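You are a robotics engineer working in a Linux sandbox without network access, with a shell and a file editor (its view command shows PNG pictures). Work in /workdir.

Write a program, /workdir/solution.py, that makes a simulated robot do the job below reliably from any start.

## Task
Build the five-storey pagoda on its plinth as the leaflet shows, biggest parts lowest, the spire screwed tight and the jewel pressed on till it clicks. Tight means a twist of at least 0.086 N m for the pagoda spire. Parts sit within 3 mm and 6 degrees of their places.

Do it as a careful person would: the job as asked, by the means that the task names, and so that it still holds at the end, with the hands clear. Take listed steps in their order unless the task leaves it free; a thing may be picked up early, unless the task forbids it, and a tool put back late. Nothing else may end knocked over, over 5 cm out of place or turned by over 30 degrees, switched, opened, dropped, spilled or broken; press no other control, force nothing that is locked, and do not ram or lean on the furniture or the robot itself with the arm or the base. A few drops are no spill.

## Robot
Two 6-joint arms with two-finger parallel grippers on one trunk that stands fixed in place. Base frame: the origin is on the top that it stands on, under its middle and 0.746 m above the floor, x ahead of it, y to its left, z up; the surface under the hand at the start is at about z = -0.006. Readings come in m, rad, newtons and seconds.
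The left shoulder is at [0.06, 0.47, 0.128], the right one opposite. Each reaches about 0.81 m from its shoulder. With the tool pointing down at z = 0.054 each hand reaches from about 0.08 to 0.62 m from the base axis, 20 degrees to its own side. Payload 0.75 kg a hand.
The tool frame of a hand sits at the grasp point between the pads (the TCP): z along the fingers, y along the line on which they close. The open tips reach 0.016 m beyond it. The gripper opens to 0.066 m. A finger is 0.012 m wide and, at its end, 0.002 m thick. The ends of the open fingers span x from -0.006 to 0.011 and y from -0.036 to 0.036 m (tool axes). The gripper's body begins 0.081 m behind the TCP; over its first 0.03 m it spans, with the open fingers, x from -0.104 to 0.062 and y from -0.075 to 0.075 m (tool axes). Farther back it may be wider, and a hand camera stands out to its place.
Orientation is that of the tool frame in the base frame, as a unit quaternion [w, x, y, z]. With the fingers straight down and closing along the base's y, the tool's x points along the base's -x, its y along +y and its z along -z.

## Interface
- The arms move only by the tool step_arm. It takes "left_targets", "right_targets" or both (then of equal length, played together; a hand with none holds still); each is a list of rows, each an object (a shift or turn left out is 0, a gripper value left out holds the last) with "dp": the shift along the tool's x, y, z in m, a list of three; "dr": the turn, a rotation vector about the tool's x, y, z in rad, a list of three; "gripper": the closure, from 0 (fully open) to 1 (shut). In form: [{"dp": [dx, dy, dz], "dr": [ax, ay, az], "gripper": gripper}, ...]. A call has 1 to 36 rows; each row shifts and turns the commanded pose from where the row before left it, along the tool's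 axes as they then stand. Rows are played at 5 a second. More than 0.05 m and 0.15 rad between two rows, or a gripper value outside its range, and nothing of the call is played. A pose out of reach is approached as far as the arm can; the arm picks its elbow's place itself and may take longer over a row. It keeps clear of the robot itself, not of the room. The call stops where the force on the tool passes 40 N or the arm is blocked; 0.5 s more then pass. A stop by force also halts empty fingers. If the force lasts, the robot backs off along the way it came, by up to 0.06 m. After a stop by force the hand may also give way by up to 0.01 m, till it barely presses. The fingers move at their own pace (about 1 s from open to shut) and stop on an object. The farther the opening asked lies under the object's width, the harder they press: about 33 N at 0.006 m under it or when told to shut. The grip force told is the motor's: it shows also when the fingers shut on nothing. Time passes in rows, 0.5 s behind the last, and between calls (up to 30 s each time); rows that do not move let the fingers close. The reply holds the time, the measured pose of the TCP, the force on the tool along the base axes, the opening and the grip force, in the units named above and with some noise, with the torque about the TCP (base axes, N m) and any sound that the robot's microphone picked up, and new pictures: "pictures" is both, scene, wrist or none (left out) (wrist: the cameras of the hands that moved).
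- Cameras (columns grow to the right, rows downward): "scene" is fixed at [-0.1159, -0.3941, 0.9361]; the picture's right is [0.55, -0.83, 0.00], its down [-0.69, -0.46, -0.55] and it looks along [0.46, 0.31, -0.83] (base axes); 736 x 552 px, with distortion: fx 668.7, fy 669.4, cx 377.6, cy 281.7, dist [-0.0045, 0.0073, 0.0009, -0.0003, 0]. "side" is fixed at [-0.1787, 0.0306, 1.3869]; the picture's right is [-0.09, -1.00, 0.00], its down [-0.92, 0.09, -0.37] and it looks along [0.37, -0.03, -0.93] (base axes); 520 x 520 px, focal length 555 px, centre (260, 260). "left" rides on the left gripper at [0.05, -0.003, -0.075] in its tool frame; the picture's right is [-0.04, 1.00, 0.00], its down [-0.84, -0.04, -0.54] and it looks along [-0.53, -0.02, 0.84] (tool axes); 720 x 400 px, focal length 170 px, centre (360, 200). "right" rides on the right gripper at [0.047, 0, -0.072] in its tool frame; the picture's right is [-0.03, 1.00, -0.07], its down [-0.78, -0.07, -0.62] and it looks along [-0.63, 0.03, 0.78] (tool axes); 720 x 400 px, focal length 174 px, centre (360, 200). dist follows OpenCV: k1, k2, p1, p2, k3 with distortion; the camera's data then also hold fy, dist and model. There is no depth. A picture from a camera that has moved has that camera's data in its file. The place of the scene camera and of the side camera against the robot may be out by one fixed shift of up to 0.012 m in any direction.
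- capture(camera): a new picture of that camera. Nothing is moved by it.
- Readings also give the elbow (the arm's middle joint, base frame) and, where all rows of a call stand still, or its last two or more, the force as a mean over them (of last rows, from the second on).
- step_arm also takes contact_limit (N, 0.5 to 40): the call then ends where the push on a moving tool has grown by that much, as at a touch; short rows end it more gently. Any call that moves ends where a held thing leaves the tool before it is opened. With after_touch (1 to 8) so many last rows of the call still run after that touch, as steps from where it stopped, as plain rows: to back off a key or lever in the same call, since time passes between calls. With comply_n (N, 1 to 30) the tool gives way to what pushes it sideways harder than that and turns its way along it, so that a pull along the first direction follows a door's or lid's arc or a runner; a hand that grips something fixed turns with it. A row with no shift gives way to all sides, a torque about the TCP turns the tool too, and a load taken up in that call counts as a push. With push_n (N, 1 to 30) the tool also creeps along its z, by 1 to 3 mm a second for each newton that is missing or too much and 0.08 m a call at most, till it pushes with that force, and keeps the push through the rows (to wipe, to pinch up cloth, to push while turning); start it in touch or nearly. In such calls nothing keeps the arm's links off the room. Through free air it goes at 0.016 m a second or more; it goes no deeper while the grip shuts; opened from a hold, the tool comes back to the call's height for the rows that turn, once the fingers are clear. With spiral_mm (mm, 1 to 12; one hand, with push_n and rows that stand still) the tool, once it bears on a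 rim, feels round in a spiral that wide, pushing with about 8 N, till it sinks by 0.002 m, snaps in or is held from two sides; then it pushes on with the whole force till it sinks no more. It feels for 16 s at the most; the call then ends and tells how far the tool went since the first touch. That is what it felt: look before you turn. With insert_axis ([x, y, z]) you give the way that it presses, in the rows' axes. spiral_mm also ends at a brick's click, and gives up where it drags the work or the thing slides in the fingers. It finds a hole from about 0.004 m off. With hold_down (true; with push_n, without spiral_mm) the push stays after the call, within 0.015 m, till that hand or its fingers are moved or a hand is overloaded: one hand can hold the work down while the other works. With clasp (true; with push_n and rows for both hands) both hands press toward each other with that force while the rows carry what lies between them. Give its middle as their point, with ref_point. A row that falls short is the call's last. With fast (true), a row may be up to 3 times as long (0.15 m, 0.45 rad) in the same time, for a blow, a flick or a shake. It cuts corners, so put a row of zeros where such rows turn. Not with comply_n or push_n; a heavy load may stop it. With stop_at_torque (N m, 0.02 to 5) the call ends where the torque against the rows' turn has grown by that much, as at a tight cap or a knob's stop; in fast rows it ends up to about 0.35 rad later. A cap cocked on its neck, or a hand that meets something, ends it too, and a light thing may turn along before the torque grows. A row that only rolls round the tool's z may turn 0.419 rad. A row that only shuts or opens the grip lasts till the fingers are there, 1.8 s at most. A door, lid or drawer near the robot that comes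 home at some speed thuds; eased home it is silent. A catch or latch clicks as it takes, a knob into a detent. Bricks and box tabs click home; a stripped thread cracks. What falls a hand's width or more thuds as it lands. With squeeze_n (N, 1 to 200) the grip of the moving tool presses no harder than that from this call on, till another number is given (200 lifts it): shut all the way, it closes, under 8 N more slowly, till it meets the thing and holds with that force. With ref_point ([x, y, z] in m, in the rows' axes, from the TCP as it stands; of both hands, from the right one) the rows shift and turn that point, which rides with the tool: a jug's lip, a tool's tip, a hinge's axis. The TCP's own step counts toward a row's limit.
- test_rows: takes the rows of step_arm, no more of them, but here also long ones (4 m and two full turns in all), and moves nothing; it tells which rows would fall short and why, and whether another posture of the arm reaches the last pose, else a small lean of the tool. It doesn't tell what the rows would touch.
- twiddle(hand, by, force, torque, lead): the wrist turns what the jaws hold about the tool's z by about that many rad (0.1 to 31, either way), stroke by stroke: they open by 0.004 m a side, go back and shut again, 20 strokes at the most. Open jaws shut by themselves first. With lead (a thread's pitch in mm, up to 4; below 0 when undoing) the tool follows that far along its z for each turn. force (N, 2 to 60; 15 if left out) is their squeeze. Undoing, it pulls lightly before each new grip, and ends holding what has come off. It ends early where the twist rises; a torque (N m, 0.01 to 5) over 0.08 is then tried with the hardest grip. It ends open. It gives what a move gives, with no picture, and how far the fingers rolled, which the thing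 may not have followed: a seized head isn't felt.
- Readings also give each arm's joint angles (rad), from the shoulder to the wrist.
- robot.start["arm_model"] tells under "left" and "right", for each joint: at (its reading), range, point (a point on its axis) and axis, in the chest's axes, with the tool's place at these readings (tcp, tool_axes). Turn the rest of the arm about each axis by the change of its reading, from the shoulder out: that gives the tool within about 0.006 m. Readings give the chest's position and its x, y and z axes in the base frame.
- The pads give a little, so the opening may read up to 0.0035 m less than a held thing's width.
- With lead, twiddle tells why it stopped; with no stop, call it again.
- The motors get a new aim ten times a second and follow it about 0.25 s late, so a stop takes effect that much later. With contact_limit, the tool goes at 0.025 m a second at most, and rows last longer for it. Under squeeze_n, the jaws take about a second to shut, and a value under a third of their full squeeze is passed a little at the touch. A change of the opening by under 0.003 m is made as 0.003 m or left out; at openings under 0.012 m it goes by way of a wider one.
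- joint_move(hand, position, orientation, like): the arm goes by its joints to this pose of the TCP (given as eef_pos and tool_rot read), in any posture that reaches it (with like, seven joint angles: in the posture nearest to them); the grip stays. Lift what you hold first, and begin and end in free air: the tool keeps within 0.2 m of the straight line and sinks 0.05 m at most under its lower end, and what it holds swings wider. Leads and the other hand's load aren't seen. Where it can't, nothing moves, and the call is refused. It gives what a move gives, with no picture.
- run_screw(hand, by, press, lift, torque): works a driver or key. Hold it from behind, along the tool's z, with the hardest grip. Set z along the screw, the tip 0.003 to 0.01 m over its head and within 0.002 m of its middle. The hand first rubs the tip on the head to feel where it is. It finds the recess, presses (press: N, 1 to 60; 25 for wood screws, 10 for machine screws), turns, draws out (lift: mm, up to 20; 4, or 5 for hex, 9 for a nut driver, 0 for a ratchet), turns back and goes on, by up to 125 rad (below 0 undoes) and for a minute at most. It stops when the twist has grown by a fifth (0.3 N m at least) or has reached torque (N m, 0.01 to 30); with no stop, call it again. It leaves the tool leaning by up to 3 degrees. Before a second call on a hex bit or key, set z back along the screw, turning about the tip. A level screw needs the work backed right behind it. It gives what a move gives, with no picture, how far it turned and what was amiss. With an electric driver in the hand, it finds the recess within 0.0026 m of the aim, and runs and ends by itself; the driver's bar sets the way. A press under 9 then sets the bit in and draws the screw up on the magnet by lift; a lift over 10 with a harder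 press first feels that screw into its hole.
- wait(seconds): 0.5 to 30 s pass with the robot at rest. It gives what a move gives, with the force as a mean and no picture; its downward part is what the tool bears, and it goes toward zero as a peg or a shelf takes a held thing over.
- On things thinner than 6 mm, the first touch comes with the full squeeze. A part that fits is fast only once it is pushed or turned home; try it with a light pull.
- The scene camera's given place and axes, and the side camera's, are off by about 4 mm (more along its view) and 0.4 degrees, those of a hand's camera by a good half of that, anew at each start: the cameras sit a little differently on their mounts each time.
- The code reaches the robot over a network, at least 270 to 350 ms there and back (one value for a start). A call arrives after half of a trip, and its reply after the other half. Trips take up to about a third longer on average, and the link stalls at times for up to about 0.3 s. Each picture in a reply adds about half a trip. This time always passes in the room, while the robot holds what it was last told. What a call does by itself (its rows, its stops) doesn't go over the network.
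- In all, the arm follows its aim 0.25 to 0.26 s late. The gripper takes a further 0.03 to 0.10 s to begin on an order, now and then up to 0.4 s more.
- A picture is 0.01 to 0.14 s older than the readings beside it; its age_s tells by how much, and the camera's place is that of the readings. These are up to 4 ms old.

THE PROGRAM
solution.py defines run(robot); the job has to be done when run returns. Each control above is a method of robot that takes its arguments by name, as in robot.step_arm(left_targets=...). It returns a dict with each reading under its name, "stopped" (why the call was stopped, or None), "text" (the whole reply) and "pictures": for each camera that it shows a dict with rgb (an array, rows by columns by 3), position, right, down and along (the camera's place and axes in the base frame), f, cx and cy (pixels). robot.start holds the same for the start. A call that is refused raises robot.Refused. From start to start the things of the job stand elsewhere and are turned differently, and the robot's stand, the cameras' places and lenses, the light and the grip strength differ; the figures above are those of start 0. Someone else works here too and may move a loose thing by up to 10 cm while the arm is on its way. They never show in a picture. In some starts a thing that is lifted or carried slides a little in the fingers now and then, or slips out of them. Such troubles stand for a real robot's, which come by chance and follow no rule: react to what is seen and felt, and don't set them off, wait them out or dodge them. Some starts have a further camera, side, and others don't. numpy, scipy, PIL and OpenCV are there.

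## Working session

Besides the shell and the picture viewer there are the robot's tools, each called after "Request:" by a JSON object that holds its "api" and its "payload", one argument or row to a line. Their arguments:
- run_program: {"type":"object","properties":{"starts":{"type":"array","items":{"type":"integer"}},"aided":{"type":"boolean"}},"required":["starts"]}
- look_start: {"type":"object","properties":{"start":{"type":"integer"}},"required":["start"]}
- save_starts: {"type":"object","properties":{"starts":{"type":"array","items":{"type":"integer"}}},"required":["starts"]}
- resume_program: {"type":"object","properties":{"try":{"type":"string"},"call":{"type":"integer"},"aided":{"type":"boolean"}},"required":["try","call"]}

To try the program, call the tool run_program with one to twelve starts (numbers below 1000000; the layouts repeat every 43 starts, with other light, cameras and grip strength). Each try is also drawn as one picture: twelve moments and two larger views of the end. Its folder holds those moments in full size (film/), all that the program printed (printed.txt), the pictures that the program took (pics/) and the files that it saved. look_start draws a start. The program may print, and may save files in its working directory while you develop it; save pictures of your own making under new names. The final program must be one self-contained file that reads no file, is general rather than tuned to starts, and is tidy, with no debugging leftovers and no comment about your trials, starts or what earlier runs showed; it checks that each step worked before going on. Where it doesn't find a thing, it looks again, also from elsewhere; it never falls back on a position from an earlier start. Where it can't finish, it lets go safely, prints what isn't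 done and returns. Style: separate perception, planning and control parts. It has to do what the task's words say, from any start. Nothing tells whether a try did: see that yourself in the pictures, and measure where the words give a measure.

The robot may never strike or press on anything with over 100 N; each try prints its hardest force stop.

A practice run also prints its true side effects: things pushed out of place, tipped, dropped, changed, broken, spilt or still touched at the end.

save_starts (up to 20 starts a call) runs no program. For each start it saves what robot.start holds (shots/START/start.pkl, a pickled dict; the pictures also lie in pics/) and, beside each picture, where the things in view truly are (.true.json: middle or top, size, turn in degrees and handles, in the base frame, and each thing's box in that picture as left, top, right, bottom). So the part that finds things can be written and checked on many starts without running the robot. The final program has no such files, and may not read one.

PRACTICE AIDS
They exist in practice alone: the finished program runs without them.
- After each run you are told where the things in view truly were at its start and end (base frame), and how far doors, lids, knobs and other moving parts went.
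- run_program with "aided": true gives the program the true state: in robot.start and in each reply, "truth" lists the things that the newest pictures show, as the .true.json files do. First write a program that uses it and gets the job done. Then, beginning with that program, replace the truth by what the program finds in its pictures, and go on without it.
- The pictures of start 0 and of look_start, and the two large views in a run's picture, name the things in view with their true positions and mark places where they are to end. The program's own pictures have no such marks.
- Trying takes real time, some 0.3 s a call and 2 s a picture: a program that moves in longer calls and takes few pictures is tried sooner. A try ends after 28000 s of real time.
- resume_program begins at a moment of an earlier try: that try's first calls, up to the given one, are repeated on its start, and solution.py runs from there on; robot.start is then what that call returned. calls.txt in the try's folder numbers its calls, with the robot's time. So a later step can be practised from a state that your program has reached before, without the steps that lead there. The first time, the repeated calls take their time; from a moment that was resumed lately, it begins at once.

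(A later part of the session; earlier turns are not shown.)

```bash
cd /workdir; cat src/60_job.py
```

```text
# ======================================================================================================
# The job: finding the parts
# ======================================================================================================

FAR, NEAR = 0.29, 0.14  # distances of the camera for a sweep and for a close look


def nearest_hand(place):
    return HANDS[int(place[1] < 0)]


def swerve(attempt):
    """An angle by which views differ from one attempt to the next."""
    return 40 * DEG * np.sin(2.4 * attempt)


class Scout:
    """Takes the cameras to where they find what is asked for."""

    LOOKOUTS = np.array(box((0.06, 0.2, 0.34, 0.48), (-0.48, -0.3, -0.1, 0.1, 0.3, 0.48), (0,)))
    STANDS = np.array(box(np.arange(0.3, 0.72, 0.012), np.arange(-0.3, 0.3, 0.02), np.arange(-30, 31, 4) * DEG))

    def __init__(self, body):
        self.body, self.estimate = body, body.estimate
        self.votes, self.surveyed = np.zeros(len(self.STANDS)), False
        self.kit = np.zeros(3)  # about where the small parts lay at first

    def glance(self, hand, *how, **more):
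        """A view that may be out of the arm's reach; then it gives None."""
        try:
            return self.body.view(hand, *how, **more)
        except Setback:
            return None

    def survey(self, attempt):
        """Finds the plinth, the leaflet, the boards and the parts, and learns the arms' errors on the way."""
        for hand in sorted(HANDS, key=lambda hand: -self.estimate.tool(hand)[2, 3]):
            self.body.park(hand)
        for hand, side in zip(HANDS, (1, -1)):
            self.calibrate(hand, side, attempt)
            for ahead in 0.08, 0.24, 0.38, 0.5:
                sight = self.glance(hand, [ahead, 0.28 * side, 0], FAR, side * max(0, 0.45 - ahead) * 3, 0)
                if sight:
                    self.note_leaflet(sight)
                    sight.take_stock()
                    for part in SPIRE, JEWEL:
                        if part not in self.estimate.values and (part is SPIRE or SPIRE in self.estimate.values):
                            sight.search([part])
                    sight.map_boards()
        self.kit = np.mean([self.estimate.middle(part) for part in self.estimate.known() if part.kind != "roof"], 0)
        for part in PARTS[:-1]:  # the jewel is in nobody's way, and is easier to find on a cleared table
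            if part not in self.estimate.values:
                self.find(part)
        self.surveyed = True

    def calibrate(self, hand, side, attempt):
        """Looks at the plinth from several sides. Its grey stone also tells the camera's colour cast."""
        body, estimate = self.body, self.estimate
        for ahead, across in box((0.28, 0.18, 0.38), (0.08, -0.03, 0.2)):
            sight = self.glance(hand, [ahead, across * side, 0], FAR, side * 50 * DEG + swerve(attempt))
            if sight:
                sight.fit_fingers()
                sight.search([PLINTH])
                if PLINTH in sight.seen:
                    break
        else:
            raise Setback("the plinth was not found")
        cast = STONE_COLOUR / np.median(sight.colours_of(STONE), 0)
        body.gains[hand] = body.gains[hand] * cast / cast.mean() ** 0.6
        warmths = [[body.table_warmths[hand]]]
        for aside, tilt, distance in (50 * side, 15, 0.22), (0, 40, 0.26), (-50 * side, 15, 0.22):
            sight = self.glance(hand, estimate.middle(PLINTH), distance, aside * DEG, tilt * DEG)
            if sight:
                sight.fit_fingers()
                sight.search([PLINTH])
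                self.votes += sight.leaflet_votes(self.STANDS)
                warmths.append(sight.table_warmths())
        body.table_warmths[hand] = np.median(np.concatenate(warmths))

    def note_leaflet(self, sight):
        self.votes += sight.leaflet_votes(self.STANDS)
        x, y, yaw = self.STANDS[self.votes.argmax()]
        self.estimate.fixtures["leaflet"] = LEAFLET, frame(turn(Z * yaw), [x, y, self.estimate.table])

    def find(self, part, attempt=0, last=None):
        """Looks for a loose part where it was last and then all over the table, closely at whatever may be it."""
        estimate, examined = self.estimate, np.zeros((0, 3))
        last = self.kit * [0.7, 1, 0] if last is None else last
        for place in [last, *sorted(self.LOOKOUTS, key=lambda place: norm(place - last))]:
            sight = self.glance(nearest_hand(place), place, FAR - 0.03 * (attempt % 3), swerve(attempt) * 2)
            if not sight:
                continue
            sight.take_stock()
            for spot in [] if part in sight.seen else sight.spots(part)[:3]:
                if part not in estimate.values and (norm(examined - spot, axis=1) > 0.03).all():
                    examined = np.vstack([examined, spot])
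                    self.examine(part, spot, attempt)
            if part in estimate.values:
                return

    def examine(self, part, spot, attempt):
        """Recognises a part afresh from close by and from two sides. Gives up once nothing like it shows there."""
        self.estimate.forget(part)
        hand, distance, sightings = nearest_hand(spot), NEAR + 0.8 * part.shape.radius, 0
        for aside, tilt in np.array([(50, 25), (-50, 25), (0, 0)]) * DEG:
            sight = self.glance(hand, spot, distance, aside + swerve(attempt), tilt, focus=[part])
            if sight:
                sight.search([part])
                sight.map_boards()
                if part in sight.seen:
                    sightings, spot = sightings + 1, self.estimate.middle(part)
                if sightings > 1 or not (sightings or any(norm(best - spot) < 0.03 for best in sight.spots(part)[:1])):
                    return

    def study(self, part, attempt):
        """Makes sure of a loose part's pose before a grip is chosen."""
        estimate = self.estimate
        last = estimate.middle(part) * [1, 1, 0] if part in estimate.values else None
        if last is not None:
            self.examine(part, last + Z * (estimate.table + 0.01), attempt)
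        if part not in estimate.values:
            self.find(part, attempt, last)
        if part not in estimate.values:
            raise Setback(f"the {part.name} was not found")
        if part is JEWEL:
            estimate.rest_jewel()
        if part is SPIRE:
            estimate.rest_spire()

    def tower_views(self, attempt):
        """Looks at the tower's top from several sides, and seeks the tower where it isn't seen at once."""
        estimate = self.estimate
        for aside in np.array([35, -35, 0, 70]) * DEG:
            top = estimate.tower[-1]
            sight = self.glance(self.body.working or HANDS[0], estimate.seat()[:3, 3], 0.12 if top.round else 0.18,
                                aside + swerve(attempt), (45 if top.round else 25) * DEG, focus=[top])
            if sight:
                for part in [part for part in estimate.tower if not part.round][:-3:-1]:
                    if not set(estimate.tower) & set(sight.seen):
                        sight.search([part], estimate.tower)
                yield sight

    def check_tower(self, attempt, coming=None):
        """Counts what is on the tower: also the coming part if it sits there after all, but none that has left."""
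        estimate, sightings = self.estimate, Counter()
        last = estimate.values.pop(coming, None)
        for sight in self.tower_views(attempt):
            sightings.update(list(sight.seen))
            if coming:
                estimate.expect_on_tower(coming, spread(0.7, 1.5))
                sight.follow(coming, False)
                if coming in sight.seen and estimate.count_in(coming):
                    return
                estimate.forget(coming)
            if sightings[estimate.tower[-1]] > bool(coming):
                break
        if last is not None:
            estimate.locate(coming, last)
        if not any(sightings[part] for part in estimate.tower):
            raise Setback("the tower was not found")
        while not sightings[estimate.tower[-1]]:
            estimate.tower.pop()


# ======================================================================================================
# The job: building
# ======================================================================================================

class Stacker:
    """Takes a part from where it lies and puts it on the tower."""

    # Where a hole is felt for: ahead and sideways. The camera is least sure along its view.
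    ASIDES = np.array([(0, 0), (0, 0), (1.4, 0), (-1.4, 0), (0, 1.2), (0, -1.2), (2.7, 0), (-2.7, 0)]) * MM

    def __init__(self, body, scout):
        self.body, self.scout, self.estimate = body, scout, body.estimate
        self.lay = np.eye(4)  # how the part in the hand lay before
        self.snags = []

    def add(self, part, attempt):
        if attempt:
            self.scout.check_tower(attempt, part)
        if len(self.estimate.tower) != PARTS.index(part):
            return
        if attempt or part.round or part not in self.estimate.values:
            self.scout.study(part, attempt)
        permits = functools.partial(self.body.permits, spare=0.004 if attempt % 3 < 2 else 0)
        pick = Planner(self.estimate, part, attempt, permits, self.snags).pick()
        if pick.hand is None:
            raise Setback(f"the fingers can't get at the {part.name}")
        self.take(part, pick, wary=attempt < 2)
        if pick.interim is None:
            self.put_on(part, pick.hand, attempt)
        else:
            self.lay_down(part, pick.hand, pick.interim @ pick.grip)

    def take(self, part, pick, wary):
        body, estimate, arm = self.body, self.estimate, self.body.arms[pick.hand]
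        hover = 0.009 if part.round else 0.002  # the tips feel their way down from here

        def goal(back=0.0):
            return shift(Z * min(back, hover) / 2) @ stance(estimate, part) @ pick.grip @ shift(-back * Z)

        def check(strictly):
            sight = body.look(pick.hand, [part])
            if strictly:
                sight.take_stock()
            if (strictly and part not in sight.seen) or norm(untwist(inverse(planned) @ goal()) * TWIST_LEVERS) > 0.03:
                raise Setback(f"the {part.name} is not where it was")
            joints = estimate.joints_for(pick.hand, goal())
            if joints is None or Surroundings(estimate, pick.hand, [part]).clearance(joints, pick.gap) < -MM:
                raise Setback(f"the way to the {part.name} is no longer free")

        planned = goal()
        arm.open_to(pick.gap)
        body.bring(pick.hand, goal() @ STAND_OFF)
        check(True)
        arm.glide(goal(0.015), 0.01)
        arm.settle(goal(0.015), leeway(1.5, 3, 1, 1), tries=2)
        check(wary)
        arm.glide(shift(hover * Z) @ goal(), 0.004)
        if part.round:
            arm.settle(shift(hover * Z) @ goal(), leeway(0.8, 2, 1.2, 1.5), PAD_MIDDLE, tries=3)
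            arm.lower(goal(), PAD_MIDDLE, MM, 0.0035)
        else:
            arm.settle(goal(), leeway(1, 1, 1.2, 1.5), PAD_MIDDLE)
        if norm(arm.miss(goal(), PAD_MIDDLE)[:3]) > (3 if part.round else 4.5) * MM:
            self.snags += [apply(arm.tool, TIP_CORNERS.mean(0) + Y * side * pick.gap / 2) for side in (-1, 1)]
            arm.glide(shift(0.012 * Z) @ arm.tool, 0.004, free=False)
            raise Setback(f"the fingers didn't get down to the {part.name}")
        self.lay = stance(estimate, part)
        along_pads = untwist(inverse(arm.tool) @ goal()) * [1, 0, 1, 0, 1, 0]
        arm.open_to(0)
        excess, allowed = arm.gap + 1.1 * MM - part.hold_width * estimate.scale, (3 if part.round else 1.8) * MM
        if abs(excess) > allowed and pick.interim is None:
            raise Setback(f"the fingers shut to {arm.gap / MM:.0f} mm, which doesn't suit the {part.name}")
        estimate.attach(part, pick.hand, twist(along_pads) @ inverse(pick.grip))
        self.lift(part, pick.hand)

    def lift(self, part, hand):
        arm = self.body.arms[hand]
        for stop in [step @ arm.tool for step in way_out(self.estimate, part)]:
            arm.glide(stop, 0.004)
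            arm.settle(stop, leeway(3, 2.5, 3, 3), tries=2)
        arm.glide(lifted(arm.tool), 0.008)
        self.body.look(hand, [part])

    def put_on(self, part, hand, attempt):
        body, estimate, arm = self.body, self.estimate, self.body.arms[hand]

        def goal(height=0.0, aside=(0, 0)):
            tool = estimate.seat(yaw) @ inverse(estimate.values[part])
            return shift(turn(Z * (heading(tool[:, 1]) - np.pi / 2)) @ [*aside, height]) @ tool

        def check(*focus):
            if body.look(hand, focus).misses_tower() and attempt % 3 < 2:
                raise Setback("the tower is not where it was")

        cost, yaw = Planner(estimate, part, attempt).seat(hand, inverse(estimate.values[part]))
        if cost == np.inf:
            raise Setback(f"the {part.name} can't go on the tower as it is held")
        peg = peg_height(estimate)
        # A part that stops under this height has gone on. Pulled off again, the spire would take a storey along.
        home = peg - 0.004 if part is SPIRE else part.proud + min((peg - part.proud) / 2, 0.005)
        body.bring(hand, Surroundings(estimate, hand, HANDS).peek(goal(peg + 0.025), body.pictures[hand]))
        check(part, estimate.tower[-1])
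        for aside in self.ASIDES:
            arm.glide(goal(peg + 0.014), 0.012)
            arm.glide(goal(peg + 0.005), 0.004)
            arm.settle(goal(peg + 0.004), leeway(1, 2, 0.6, 0.6), estimate.values[part])
            check(part)
            arm.settle(goal(peg + 0.002, aside), leeway(0.5, 1.5, 0.9, 0.9), estimate.values[part])
            left = arm.lower(goal(0, aside), estimate.values[part], peg - 0.004, 0.002)
            if left < peg - 0.004:
                left = arm.lower(goal(0, aside), estimate.values[part], part.proud + 0.8 * MM, 0.005)
            if part in estimate.fastened or not home < left < peg + 0.004:
                break
            estimate.shake_tower()
        if left > home and part not in estimate.fastened:
            raise Setback(f"the {part.name} didn't go on")
        self.let_go(part, hand)
        estimate.shake_tower()
        if part not in body.look(hand, [part]).seen or not estimate.count_in(part):
            raise Setback(f"the {part.name} wasn't seen to sit on the tower")

    def let_go(self, part, hand):
        arm = self.body.arms[hand]
        self.estimate.release(part, spread(1, 1.5))
        arm.open_to(arm.gap + (0.022 if part.round else 0.016))
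        arm.glide(arm.tool @ retreat(part, self.estimate.pose(part)), 0.008)

    def lay_down(self, part, hand, goal):
        arm = self.body.arms[hand]
        self.body.bring(hand, lifted(goal))
        arm.glide(shift(0.008 * Z) @ goal, 0.008)
        arm.lower(goal, PAD_MIDDLE, -0.004, 0.0025)
        self.let_go(part, hand)

    def free_hands(self):
        """After a setback: lays down what a hand holds, or else opens it and draws it back."""
        for hand, arm in self.body.arms.items():
            part = self.estimate.held_by(hand)
            if part:
                arm.glide(shift(0.03 * Z) @ arm.tool, 0.006)
                grip = inverse(self.estimate.values[part])
                places = Planner(self.estimate, part).resting_places(hand, grip, self.lay)
                self.lay_down(part, hand, next(places, self.lay) @ grip)
            elif hand == self.body.working:
                arm.open_to(arm.gap + 0.016)
                arm.glide(arm.tool @ STAND_OFF, 0.01)


class Finisher:
    """Screws the spire tight, squares the tower up again and presses the jewel home."""

    # N m: the growth that stops a stroke, and the reading (with the joints' friction in it) of slipping fingers
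    SNUG, TIGHT = (0.06, 0.135), (0.11, 0.19)
    HARDEST_PRESS = 33  # N

    def __init__(self, body, scout):
        self.body, self.scout, self.estimate = body, scout, body.estimate
        self.snug = self.square = self.inspected = False

    def expect(self, part, attempt):
        if attempt:
            self.scout.check_tower(attempt)
        if part not in self.estimate.tower:
            raise Setback(f"the {part.name} is no longer on the tower")

    def straddle(self, attempt):
        """Brings open fingers round the spire from the side."""
        self.expect(SPIRE, attempt)
        estimate, strokes = self.estimate, Planner(self.estimate, SPIRE, attempt).strokes()
        if strokes is None:
            raise Setback("no hand can turn the spire where it stands")
        arm = self.body.arms[strokes.hand]
        arm.open_to(0.048)
        self.body.bring(strokes.hand, self.beside(strokes))
        if SPIRE not in self.body.look(strokes.hand, [SPIRE]).seen:
            raise Setback("the spire is not where it was")
        arm.glide(screwing_pose(estimate, strokes.middle, strokes.tilt), 0.012)
        return strokes

    def beside(self, strokes):
        return (shift(turn(Z * strokes.middle) @ [-0.045, 0, 0.01])
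                @ screwing_pose(self.estimate, strokes.middle, strokes.tilt))

    def swing(self, strokes, to, **options):
        """Swings the tool round the spire's axis to the heading `to`."""
        arm, estimate = self.body.arms[strokes.hand], self.estimate
        now = strokes.middle + wrap(heading(arm.tool[:, 1]) - np.pi / 2 - strokes.middle)
        path = [estimate.joints_for(strokes.hand, screwing_pose(estimate, yaw, strokes.tilt))
                for yaw in np.linspace(now, to, int(abs(to - now) / (5 * DEG)) + 2)[1:]]
        return arm.follow([joints for joints in path if joints is not None], 0.04, **options)

    def stroke(self, strokes, headings, stopping, slipping):
        """Grips the spire at the first heading, turns it through the others and lets go. Tells whether it resisted."""
        arm = self.body.arms[strokes.hand]
        self.swing(strokes, headings[0])
        arm.settle(shift(MM * Z) @ screwing_pose(self.estimate, headings[0], strokes.tilt), leeway(1.5, 2, 2, 5),
                   PAD_MIDDLE, tries=2)
        arm.open_to(0)
        if abs(arm.gap - SPIRE.hold_width) > 4 * MM:
            raise Setback("the fingers missed the spire")
        reply = [self.swing(strokes, to, free=False, stop_at_torque=stopping) for to in headings[1:]][-1]
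        rolled_out = arm.gap < SPIRE.hold_width - 4 * MM
        arm.open_to(0.045)
        return bool(reply["stopped"]) or reply[f"{strokes.hand}_wrist_torque"][2] > slipping or rolled_out

    def withdraw(self, strokes):
        self.swing(strokes, strokes.middle)
        self.body.arms[strokes.hand].glide(self.beside(strokes), 0.015)

    def watch(self, hand, winding=None):
        """Looks at the tower after a stroke, expecting its top roof to be wound by some angle."""
        if winding is None:
            self.estimate.shake_tower()
        else:
            self.estimate.wind_tower(winding)
        self.estimate.loosen(SPIRE, spread([0, 0, 0.7], 0))
        if not set(self.estimate.tower) & set(self.body.look(hand).seen):
            raise Setback("the tower is not where it was")

    def run_down(self, strokes):
        """Turns the spire in long strokes till it resists."""
        for count in range(int(7 * 360 * DEG / (strokes.first - strokes.last))):
            resisted = self.stroke(strokes, (strokes.first, strokes.last), *self.SNUG)
            if resisted or count % 4 == 0:
                self.watch(strokes.hand, -7 * DEG if self.estimate.winding(ROOFS[-1]) > -3 * DEG else None)
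            if resisted:
                self.snug = self.estimate.daylight(SPIRE) < 0.6 * MM
                return
        self.withdraw(strokes)
        raise Setback("the spire keeps turning")

    def tighten(self, attempt):
        """Once the spire is snug only short strokes follow, so that it can't roll far in slipping fingers. It is
        tight when it has resisted twice, or has outlasted more strokes than the thread that was left could take."""
        strokes, resisted = self.straddle(attempt), 0
        for _ in range(8):
            if not self.snug:
                self.run_down(strokes)
            for count in range(18):
                resisted += self.stroke(strokes, strokes.middle + np.array([17, -17]) * DEG, *self.TIGHT)
                self.snug |= resisted > 0
                self.watch(strokes.hand)
                if resisted == 2 or (count and not self.snug):
                    break
            if self.snug:
                self.estimate.fastened.add(SPIRE)
                self.snug = self.square = False
                break
        self.withdraw(strokes)

    def twist_left(self):
        return max(abs(self.estimate.winding(roof)) for roof in ROOFS)

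    def square_up(self, attempt):
        """Screwing winds the storeys round within their play. The upper joints give first, so the spire is turned
        back too far, to reach the lower ones, and is then rocked to the middle."""
        strokes = self.straddle(attempt)
        windings = np.r_[self.estimate.winding(ROOFS[-1]), np.array([6.5, -3, 0]) * DEG]
        self.stroke(strokes, strokes.middle + windings, *self.SNUG)
        self.withdraw(strokes)
        self.watch(strokes.hand, 0.0)
        self.square = self.twist_left() < (3.6 + 0.1 * attempt ** 2) * DEG

    def inspect(self, attempt):
        self.estimate.shake_tower()
        self.scout.check_tower(attempt)
        self.square = self.twist_left() < min(4.8 + 0.4 * attempt, 6) * DEG
        self.inspected = self.square and JEWEL in self.estimate.tower

    def press_jewel(self, attempt):
        """Presses on the jewel's tip with the backs of the shut fingers, harder and harder till it clicks."""
        self.expect(JEWEL, attempt)
        body, estimate = self.body, self.estimate
        cost, hand, yaw = Planner(estimate, JEWEL, attempt).press()
        if cost == np.inf:
            raise Setback("no hand can press on the jewel where it stands")
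        arm = body.arms[hand]

        def goal(height=0.0):
            return shift(height * Z) @ pressing_pose(estimate, yaw)

        arm.open_to(0.04)
        body.bring(hand, goal(0.02) @ shift(-0.03 * Z))
        if not {SPIRE, JEWEL} & set(body.look(hand, [SPIRE]).seen):
            raise Setback("the spire is not where it was")
        arm.open_to(0)
        arm.glide(goal(0.012), 0.008)
        arm.settle(goal(0.006), leeway(0.8, 2, 1.5, 1.5), PRESS_POINT, 4)
        arm.lower(goal(), PRESS_POINT, -0.006, 0.002)
        for _ in range(16):
            if JEWEL in estimate.fastened or arm.lift > self.HARDEST_PRESS or arm.miss(goal(), PRESS_POINT)[2] > 0.006:
                break
            arm.press(goal(), PRESS_POINT, 3)
        arm.glide(goal(0.015), 0.004, free=False)
        arm.glide(arm.tool @ STAND_OFF, 0.015)


class Job:
    """Works through the leaflet's steps, trying each again after a setback."""

    TRIES = 9

    def __init__(self, robot):
        self.body = Body(robot)
        self.scout = Scout(self.body)
        self.stacker, self.finisher = Stacker(self.body, self.scout), Finisher(self.body, self.scout)

    def open_steps(self):
        estimate, finisher = self.body.estimate, self.finisher
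        adding = [(part in estimate.tower, f"put the {part.name} on", functools.partial(self.stacker.add, part))
                  for part in PARTS[1:]]
        steps = [(self.scout.surveyed, "find the parts", self.scout.survey), *adding[:-1],
                 (SPIRE in estimate.fastened, "screw the spire tight", finisher.tighten),
                 (finisher.square, "square the storeys up", finisher.square_up), adding[-1],
                 (JEWEL in estimate.fastened, "press the jewel till it clicks", finisher.press_jewel),
                 (finisher.inspected, "inspect the pagoda", finisher.inspect)]
        return [(name, action) for done, name, action in steps if not done]

    def attempt(self, name, action, *arguments):
        try:
            action(*arguments)
        except Setback as setback:
            print(f"Trying to {name}: {setback}.")
            return False
        return True

    def work(self):
        tries = Counter()
        while self.open_steps() and tries[self.open_steps()[0][0]] < self.TRIES:
            name, action = self.open_steps()[0]
            if self.body.estimate.holders or not self.attempt(name, action, tries[name]):
                self.attempt("free the hands", self.stacker.free_hands)
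            tries[name] += 1
        if self.body.working:
            self.attempt("clear the hands", self.body.park, self.body.working)
        left = [name for name, _ in self.open_steps()]
        print("Not done: " + "; ".join(left) + "." if left else "The pagoda is built.")


def run(robot):
    Job(robot).work()
```

```bash
cd /workdir; cat src/40_plan.py src/45_grips.py
```

```text
# ======================================================================================================
# Planning: clearances and routes
# ======================================================================================================

FULL_GAP = 0.066
JOINT_LEVERS = np.array([0.5, 0.5, 0.45, 0.3, 0.3, 0.25])  # turn a joint's angle into a length of way
TWIST_LEVERS = np.array([1, 1, 1, 0.15, 0.15, 0.15])
GAZE = unit(np.array([-0.12, 0, 1]))  # from a hand camera to the middle of what the fingers leave open
PALM = Shape([(box((-45, 64), (-79, 79), (-150, -78)), ROBOT), (box((-125, -45), (-45, 45), (-160, -76)), ROBOT)])
LEAFLET_ZONE = Shape([(box((410, 800), (-380, 380), (0,)) + box((600, 800), (-380, 380), (265,)), PAPER)])


def pointing(yaw, tilt=0.0):
    """The tool's axes with the fingers down, then tilted toward the heading `yaw`, the camera going under."""
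    return turn(Z * yaw) @ turn(Y * (np.pi - tilt))


def other_hand(hand):
    return HANDS[hand == "left"]


class Surroundings:
    """What one arm has to keep clear of, as a cloud of points. `but` names parts and hands to leave out."""

    def __init__(self, estimate, hand, but=()):
        self.estimate, self.hand, self.link = estimate, hand, estimate.links[hand]
        self.low = np.maximum(self.link.limits[:, 0] + 0.1, [-2.4, -1.3, 0.5, -2.4, 0.25, -9])
        self.high = np.minimum(self.link.limits[:, 1] - 0.1, [2.4, 9, 2.9, 2.4, 9, 9])
        things = list({"leaflet": (LEAFLET_ZONE, np.eye(4)), **estimate.fixtures}.values())
        things += [(part.bulk, estimate.pose(part) @ estimate.sized) for part in estimate.known()
                   if part not in but and estimate.holders.get(part) != hand]
        clouds, other = [apply(pose, skin(shape)) for shape, pose in things], other_hand(hand)
        if other not in but:
            elbow, _, wrist, _ = estimate.links[other].chain(estimate.joints[other])[1][2:]
            clouds += [apply(estimate.tool(other), skin(shape)) for shape in (PALM, make_fingers(FULL_GAP))]
            clouds.append(np.linspace(elbow, wrist, 20))
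        self.cloud = np.vstack(clouds)
        self.tree = cKDTree(self.cloud)

    def outward(self, place):
        return heading(place - self.link.shoulder)

    def reach(self, tool):
        """Joint angles for a pose of the tool, well inside the arm's range, or None."""
        joints = self.estimate.joints_for(self.hand, tool)
        return joints if joints is not None and ((joints > self.low) & (joints < self.high)).all() else None

    def clearance(self, joints, gap, load=None):
        """The least distance to anything of the arm, its fingers and the part that they hold."""
        estimate = self.estimate
        tool, pivots, _ = self.link.chain(joints + estimate.values[self.hand, "offset"])
        tool = twist(estimate.values[self.hand, "base"]) @ tool
        bodies = [(PALM, tool), (make_fingers(round(gap, 3)), tool)]
        if load:
            bodies.append((load.bulk, tool @ estimate.values[load] @ estimate.sized))
        least = min(0.04, apply(tool, PALM.points)[:, 2].min() - estimate.table - BOARD_HEIGHT)
        for shape, pose in bodies:
            near = self.cloud[self.tree.query_ball_point(apply(pose, shape.middle), shape.radius + 0.03)]
            if len(near):
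                least = min(least, shape.distance(apply(np.linalg.inv(pose), near)).min())
        arm = np.vstack([np.linspace(pivots[2], pivots[4], 15), np.linspace(pivots[4], apply(tool, -0.14 * Z), 4)])
        return min(least, self.tree.query(arm, distance_upper_bound=0.08)[0].min() - 0.04)

    def effort(self, tools, gap, load=None):
        """How awkward and how cramped the worst of some poses of the tool is; infinite if one can't be taken."""
        postures = [self.reach(tool) for tool in tools]
        if any(joints is None for joints in postures):
            return np.inf
        room, postures = min(self.clearance(joints, gap, load) for joints in postures), np.array(postures)
        margins = np.minimum(postures - self.low, self.high - postures)
        strain = np.exp(-margins / 0.15).sum(1) + np.abs(postures) @ [0, 0, 0, 0.15, 0, 0.1]
        return strain.max() + 4 * MM / room if room > 2 * MM else np.inf

    def route(self, goal):
        """Joint angles to pass on the way to `goal`: the shortest clear way of a few, else the clearest."""
        estimate = self.estimate
        start, gap, load = estimate.joints[self.hand], estimate.gaps[self.hand], estimate.held_by(self.hand)
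        ends = self.clearance(start, gap, load), self.clearance(goal, gap, load)
        paths = [np.array([start, *out, *back[::-1], goal])
                 for out, back in itertools.product(self.escapes(start), self.escapes(goal))]
        best = -np.inf, None
        for path in sorted(paths, key=lambda path: norm(np.diff(path, axis=0) * JOINT_LEVERS, axis=1).sum()):
            marks = np.r_[0, np.cumsum(norm(np.diff(path, axis=0) * JOINT_LEVERS, axis=1) + 1e-9)]
            spare = np.inf
            for gone in np.arange(0.01, marks[-1], 0.02):
                wanted = min(0.025, ends[0] + 0.1 * gone - 0.003, ends[1] + 0.1 * (marks[-1] - gone) - 0.003)
                joints = np.array([np.interp(gone, marks, column) for column in path.T])
                lowest = self.link.forward(joints)[2, 3] - estimate.table - 0.04
                over_table = lowest + max(0, 0.06 - 0.5 * min(gone, marks[-1] - gone)) - (0.04 if load else 0)
                spare = min(spare, self.clearance(joints, gap, load) - wanted, over_table)
                if spare < best[0]:
                    break
            best = max(best, (spare, path[1:]), key=lambda entry: entry[0])
            if spare > 0:
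                break
        return best[1] if best[0] > -0.015 else None

    def escapes(self, joints):
        """Ways out of a posture: none, straight up, and up and then toward or away from the shoulder."""
        tool, ways = self.estimate.tool(self.hand, joints), [[]]
        inward = unit((self.link.shoulder - tool[:3, 3]) * [1, 1, 0])
        for up, back in itertools.product((0.02, 0.06, 0.12, 0.2, 0.3), (0, 0.06, 0.15, -0.1)):
            way = [self.reach(shift(Z * min(up, 0.04)) @ tool), self.reach(shift(Z * up + inward * back) @ tool)]
            if way[1] is not None:
                ways.append([stop for stop in way if stop is not None])
        return ways

    def peek(self, tool, picture):
        """A pose near `tool` from which the camera sees the tower's top past the part in the fingers."""
        estimate, gap, top = self.estimate, self.estimate.gaps[self.hand], self.estimate.tower[-1]
        load, to_camera = estimate.held_by(self.hand), inverse(estimate.values[self.hand, "mount"])
        blinds = [(make_fingers(gap), to_camera), (load.bulk, to_camera @ estimate.values[load] @ estimate.sized)]

        def drawback(offset):
            seen = to_camera @ inverse(shift(offset) @ tool) @ estimate.pose(top)
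            return 3 * norm(offset) - picture.exposure(top.bulk, seen, blinds)

        stops = (shift(offset) @ tool for offset in sorted(0.12 * np.c_[lattice(9), np.zeros(81)], key=drawback))
        return next((stop for stop in stops if self.effort([stop, between(stop, tool, 0.5)], gap, load) < 2), tool)

    def viewpoint(self, target, distance, yaw, tilt, lowest):
        """Joint angles from which the camera sees a target, as near to the given yaw and tilt as can be."""
        estimate = self.estimate
        eye, load = estimate.values[self.hand, "mount"][:3, 3], estimate.held_by(self.hand)
        changes = sorted(box(range(-180, 180, 15), range(-40, 70, 10)), key=lambda c: abs(c[0]) + 2 * abs(c[1]))
        for more_yaw, more_tilt in np.array(changes) * DEG:
            tool = frame(pointing(yaw + more_yaw, tilt + more_tilt), target) @ shift(-eye - distance * GAZE)
            joints = self.reach(tool) if tool[2, 3] > estimate.table + lowest else None
            if joints is not None and self.clearance(joints, FULL_GAP, load) > 0.02:
                return joints
        return None
# ======================================================================================================
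# Planning: grips, places, screwing strokes and the press
# ======================================================================================================

TIP_CORNERS = np.array([[-0.001, 0, 0.0165], [0.009, 0, 0.0165]])
PAD_MIDDLE = shift([0.003, 0, 0.008])
PRESS_TILT = -70 * DEG  # lays the backs of the shut fingers level
PRESS_POINT = frame(pointing(0, PRESS_TILT).T, [-0.0055, 0, 0.004])
STAND_OFF = shift(-0.05 * Z)
UPENDING = pointing(0, 70 * DEG)  # stands a roof on edge
SHEDDING = frame(UPENDING.T) @ frame(pointing(0, 35 * DEG), -0.1 * X)  # backs off and lets it slide off the fingers

Pick = namedtuple("Pick", "cost hand grip gap interim", defaults=(np.inf, None, None, None, None))
Strokes = namedtuple("Strokes", "hand tilt first middle last")


def stance(estimate, part):
    """A part's pose with nothing arbitrary in it: a round part has its y axis level, and stands or lies flat."""
    pose = estimate.pose(part)
    if not part.round:
        return pose
    slope = angle(pose[:3, 2], Z)
    if part is JEWEL and abs(slope - np.pi / 2) < 25 * DEG:
        slope = np.pi / 2
    rotation = turn(Z * heading(pose[:3, 2])) @ turn(Y * slope) if slope > 30 * DEG else None
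    return frame(rotation, estimate.middle(part)) @ shift(-part.shape.middle * estimate.scale)


def yaws_of(part, pose=np.eye(4)):
    """The ways round in which the fingers can take a part in some pose."""
    lying = pose[2, 2] < 0.8
    return np.arange(0, 360, 180 if lying and part.round else 15 if part.round else 90) * DEG


def opening(estimate, part):
    return min(FULL_GAP, part.hold_width * estimate.scale + (0.012 if part.round else 0.016))


def lifted(tool):
    return shift(0.05 * Z) @ tool


def way_out(estimate, part):
    """The shifts that draw a part out from under the tower's eaves; none if it can rise where it is."""
    points = apply(inverse(estimate.pose(PLINTH)) @ estimate.pose(part) @ estimate.sized, skin(part.bulk))
    overlap = PLINTH.width * estimate.scale / 2 + 0.004 - np.abs(points[:, :2]).max(1).min()
    away = unit((estimate.middle(part) - estimate.middle(PLINTH)) * [1, 1, 0]) * (1.5 * overlap + 0.008)
    return [shift(0.012 * Z), shift(away + 0.016 * Z)] if overlap > 0 and ROOFS[0] in estimate.tower else []


def overturned(part, pose):
    return part.kind == "roof" and pose[2, 2] < 0


def retreat(part, pose):
    """How a hand draws back from a part that it leaves in some pose."""
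    return SHEDDING if part.kind == "roof" and abs(pose[2, 2]) < 0.5 else STAND_OFF


def peg_height(estimate):
    """How far the peg, stud or pin that takes the next part stands out over its seat."""
    tops = [apply(estimate.pose(part), Z * part.height * estimate.scale)[2] for part in estimate.tower]
    return max(tops) - estimate.seat()[2, 3]


def screwing_pose(estimate, yaw, tilt):
    return frame(pointing(yaw, tilt), apply(estimate.pose(SPIRE), Z * 0.028 * estimate.scale)) @ inverse(PAD_MIDDLE)


def pressing_pose(estimate, yaw):
    return frame(turn(Z * yaw), apply(estimate.pose(JEWEL), Z * JEWEL.height * estimate.scale)) @ inverse(PRESS_POINT)


class Planner:
    """Chooses how to handle one part. With `whim` the choices vary, so that a retry differs from the last try.
    `permits(hand, tool, gap)` tells whether the robot lets a hand come that near to itself, and `snags` are
    places at which a fingertip may have been stopped."""

    def __init__(self, estimate, part, whim=0, permits=lambda hand, tool, gap: True, snags=()):
        self.estimate, self.part, self.permits, self.snags = estimate, part, permits, snags
        self.whim, self.random = min(whim, 2) * 0.4, np.random.default_rng(whim)
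        self.around = {hand: Surroundings(estimate, hand, (part, *HANDS)) for hand in HANDS}
        self.boards, self.plates = estimate.boards(), estimate.plates()
        self.gap, self.seat_costs = opening(estimate, part), {}

    def effort(self, hand, tools, gap):
        return self.around[hand].effort(tools, gap) + self.whim * self.random.random()

    def square_grip(self, yaw, tilt):
        """The pads take a storey's peg or a roof's balcony, as low down as they can."""
        roof = self.part.kind == "roof"
        grip = frame(pointing(yaw, tilt)) @ shift([-0.003, 0, -0.013 if roof else -0.006])
        lowest = self.part.hold_low * self.estimate.scale + (0.5 * MM if roof else 3 * MM)
        return abs(tilt) * (2 if tilt > 0 else 3), shift(Z * (lowest - apply(grip, TIP_CORNERS)[:, 2].min())) @ grip

    def snagging(self, blades):
        """How likely the fingers are to come down on a board or a plate, or where they have been stopped before."""
        nearness = 0.0025 - distance_to(self.boards + self.plates, blades + 0.002 * Z).min()
        before = [norm(blades - snag, axis=1).min() for snag in self.snags]
        return 2 * np.clip(nearness / MM, 0, 6) + 2 * np.exp(-np.square(before) / 0.004 ** 2).sum()

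    def round_grip(self, pose, rotation, height, gap):
        """The pads take a round part across its axis at some height, reaching as far past it as the ground allows."""
        underside = apply(pose @ self.estimate.sized, self.part.shape.points)[:, 2].min()
        choices, forward = [(np.inf, None)], pose[:3, :3] @ rotation[:, 2]
        for aside in 0, -2.5 * MM, 2.5 * MM:
            grip = frame(rotation, Z * height * self.estimate.scale) @ shift(X * aside - TIP_CORNERS.mean(0))
            blades = apply(pose @ grip, blade_ends(gap))
            deepest = min(5.5 * MM, (blades[:, 2].min() - underside - 0.5 * MM) / max(0.2, -forward[2]))
            choices += [(4 * MM / bite + bool(aside) + self.snagging(blades + bite * forward), grip @ shift(Z * bite))
                        for bite in np.arange(deepest, 2 * MM, -MM)]
        return min(choices, key=lambda entry: entry[0])

    def grips(self, pose):
        """The ways to hold the part in some pose, as (cost, tilt in degrees, the tool in the part's axes)."""
        tilts = (30, 45, 60, 75, 90) if self.part.round else (0, 15, 30, 45, 60, 75)
        for tilt, yaw in itertools.product(sorted({*tilts, *-np.array(tilts)}), yaws_of(self.part, pose)):
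            if self.part.round:
                height = (self.part.hold_low + self.part.hold_high) / 2
                cost, grip = self.round_grip(pose, pointing(yaw, tilt * DEG), height, self.gap)
                yield cost + abs(abs(tilt) - 45) / 45, tilt, grip
            elif abs(tilt) <= 45 or self.part.kind == "storey":
                cost, grip = self.square_grip(yaw, tilt * DEG)
                yield cost, tilt, grip

    def seat(self, hand, grip):
        """The easiest way round to put the part on the tower with some grip: (cost, yaw)."""
        above, choices = shift(Z * (peg_height(self.estimate) + 0.02)), []
        for yaw in yaws_of(self.part):
            tool = self.estimate.seat(yaw) @ grip
            choices.append((self.effort(hand, [tool, above @ tool, tool @ STAND_OFF], self.gap + 0.01), yaw))
        return min(choices)

    def approach(self, hand, tool, gap):
        """The effort of getting to a grip and away with the part."""
        effort = self.effort(hand, [tool, tool @ STAND_OFF, lifted(tool)], gap)
        return effort + np.exp((0.15 - norm(apply(tool, -0.04 * Z) - self.estimate.links[hand].foot)) / 0.02)

    def direct_pick(self, pose):
        """The best grip that takes the part from some pose straight to the tower."""
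        best = Pick()
        for (cost, tilt, grip), hand in itertools.product(sorted(self.grips(pose), key=lambda entry: entry[0]), HANDS):
            if cost < best.cost:
                cost += self.approach(hand, pose @ grip, self.gap)
            if cost < best.cost:
                if (hand, tilt) not in self.seat_costs:
                    self.seat_costs[hand, tilt] = self.seat(hand, grip)[0]
                cost += self.seat_costs[hand, tilt]
            if cost < best.cost and self.permits(hand, pose @ grip, self.gap):
                best = Pick(cost, hand, grip, self.gap)
        return best

    def hole_grips(self):
        """The ways to take an overturned roof, with one fingertip in its hole and one against its eave."""
        inner, outer = np.array([self.part.hole, self.part.width]) * self.estimate.scale / 2
        for yaw, side, (tilt, corner) in box(yaws_of(self.part), (-1, 1), zip((-36 * DEG, 40 * DEG), TIP_CORNERS)):
            grip = frame(turn(X * np.pi) @ pointing(yaw, tilt), (2 * MM + 0.16 * self.part.hole) * Z)
            yield 0, grip @ shift(Y * side * (inner + outer) / 2 - corner), outer - inner + 0.008

    def turning_pick(self, pose):
        """The best grip that stands an overturned roof on edge, leaning so that it falls right side up."""
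        for pick in self.ranked(pose, self.hole_grips()):
            leaning = frame(UPENDING @ pick.grip[:3, :3].T, pose[:3, 3])
            for place in () if overturned(self.part, leaning) else self.resting_places(pick.hand, pick.grip, leaning):
                return pick._replace(interim=place)
        return Pick()

    def makeshift_grips(self, pose):
        """Grips that only have to carry the part, as (cost, grip, gap). Of a part that doesn't stand, a storey's
        walls will do, and a round part may be taken askew."""
        part, scale = self.part, self.estimate.scale
        if pose[2, 2] > 0.8:
            yield from ((cost, grip, self.gap) for cost, _, grip in self.grips(pose))
        elif part.kind == "roof":
            yield from self.hole_grips()
        elif part.kind == "storey":
            for yaw, tilt in box(yaws_of(part), np.arange(-165, 180, 15) * DEG):
                grip = frame(pointing(yaw, tilt), Z * 0.6 * part.seat * scale) @ inverse(PAD_MIDDLE)
                yield 2 * angle((pose @ grip)[:3, 2], -Z), grip, min(FULL_GAP, part.width * scale + 0.014)
        else:
            height = part.shape.middle[2] if part is JEWEL else (part.hold_low + part.hold_high) / 2
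            for skew, tilt, room in box(np.arange(0, 360, 15) * DEG, np.arange(-60, 61, 15) * DEG, (0.012, 0.005)):
                if part is JEWEL or abs(np.sin(skew)) < 0.6:
                    gap = round(part.hold_width * scale + 0.006 * min(1, 1.5 * abs(np.sin(skew))) + room, 3)
                    rotation = pose[:3, :3].T @ pointing(heading(pose[:, 2]) + skew, tilt)
                    cost, grip = self.round_grip(pose, rotation, height, gap)
                    yield cost + abs(tilt) + abs(np.sin(skew)) + 3 * np.sin(2 * skew) ** 2 + 0.006 / room, grip, gap

    def ranked(self, pose, grips):
        """Those of some (cost, grip, gap) that a hand can get to, as picks, the easiest first."""
        picks = [Pick(2 + cost + self.approach(hand, pose @ grip, gap), hand, grip, gap)
                 for (cost, grip, gap), hand in itertools.product(grips, HANDS) if cost < np.inf]
        return (pick for pick in sorted(picks, key=lambda pick: pick.cost)
                if pick.cost < np.inf and self.permits(pick.hand, pose @ pick.grip, pick.gap))

    def relay_pick(self, pose, onward):
        """The best grip that takes the part to an interim place from which the pick `onward` can be made."""
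        for pick in itertools.islice(self.ranked(pose, self.makeshift_grips(pose)), 3):
            places = itertools.islice(self.resting_places(pick.hand, pick.grip, pose), 12)
            cost, interim = min(((onward(place).cost + 0.05 * rank, place) for rank, place in enumerate(places)),
                                key=lambda entry: entry[0], default=(np.inf, None))
            if cost < np.inf:
                return pick._replace(interim=interim)
        return Pick()

    def pick(self):
        """How to take the part: straight to where it has to go or, where that is hard, to an interim place."""
        pose = stance(self.estimate, self.part)
        onward = self.turning_pick if overturned(self.part, pose) else self.direct_pick
        direct = onward(pose)
        return direct if direct.cost < 5 else min(direct, self.relay_pick(pose, onward), key=lambda pick: pick.cost)

    def resting_places(self, hand, grip, pose):
        """Poses on free, level ground in which a hand can lay the part down the way that it lies in `pose`."""
        part, cloud = self.part, self.around[hand].cloud
        spots = np.array(box(np.arange(0.12, 0.45, 0.02), np.arange(-0.4, 0.41, 0.02)))
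        room = cKDTree(cloud[:, :2]).query(spots)[0] - part.shape.radius
        order = np.argsort(0.2 * norm(spots - pose[:2, 3], axis=1) + 0.1 * np.abs(spots[:, 1]) - np.minimum(room, 0.06))
        tried = np.zeros((0, 2))
        for spot in spots[order][room[order] > 0.01]:
            patch = np.insert(spot + lattice(7) * (0.8 * part.shape.radius + 0.02), 2, self.estimate.table, axis=1)
            ground = self.estimate.table + BOARD_HEIGHT * (distance_to(self.boards, patch) < 0)
            if np.ptp(ground) > 0 or (norm(tried - spot, axis=1) < 0.07).any():
                continue
            tried, choices = np.vstack([tried, spot]), []
            for yaw in np.arange(0, 360, 30) * DEG:
                laid = frame(turn(Z * yaw) @ pose[:3, :3], [*spot, 0]) @ shift(-part.shape.middle)
                laid = shift(Z * (ground[0] - apply(laid @ self.estimate.sized, part.shape.points)[:, 2].min())) @ laid
                tool = laid @ grip
                choices.append((self.effort(hand, [tool, lifted(tool), tool @ retreat(part, laid)], self.gap), laid))
            yield from (laid for cost, laid in sorted(choices, key=lambda entry: entry[0])[:3] if cost < np.inf)

    def strokes(self):
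        """The hand, the tilt and the headings of the tool that give the longest clockwise strokes on the spire."""
        choices = []
        for hand, tilt in itertools.product(HANDS, np.array([20, 30, 40, 50]) * DEG):
            middle = self.around[hand].outward(self.estimate.middle(SPIRE))

            def easy(yaw):
                return self.around[hand].effort([screwing_pose(self.estimate, yaw, tilt)], 0.05) < 1.5

            ends = [[middle, *itertools.takewhile(easy, middle + side * np.arange(0, 66, 5) * DEG)][-1]
                    for side in (1, -1)]
            if ends[0] - ends[1] > 45 * DEG:
                effort = self.effort(hand, [screwing_pose(self.estimate, yaw, tilt) for yaw in ends], 0.05)
                choices.append((ends[1] - ends[0] + abs(tilt - 30 * DEG) + 0.5 * effort,
                                Strokes(hand, tilt, ends[0], middle, ends[1])))
        return min(choices)[1] if choices else None

    def press(self):
        """The hand and the heading of the tool for pressing on the jewel: (cost, hand, yaw)."""
        tools = {yaw: pressing_pose(self.estimate, yaw) for yaw in np.arange(0, 360, 10) * DEG}
        return min((self.effort(hand, [tool, shift(0.02 * Z) @ tool @ STAND_OFF], 0), hand, yaw)
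                   for hand in HANDS for yaw, tool in tools.items())
```

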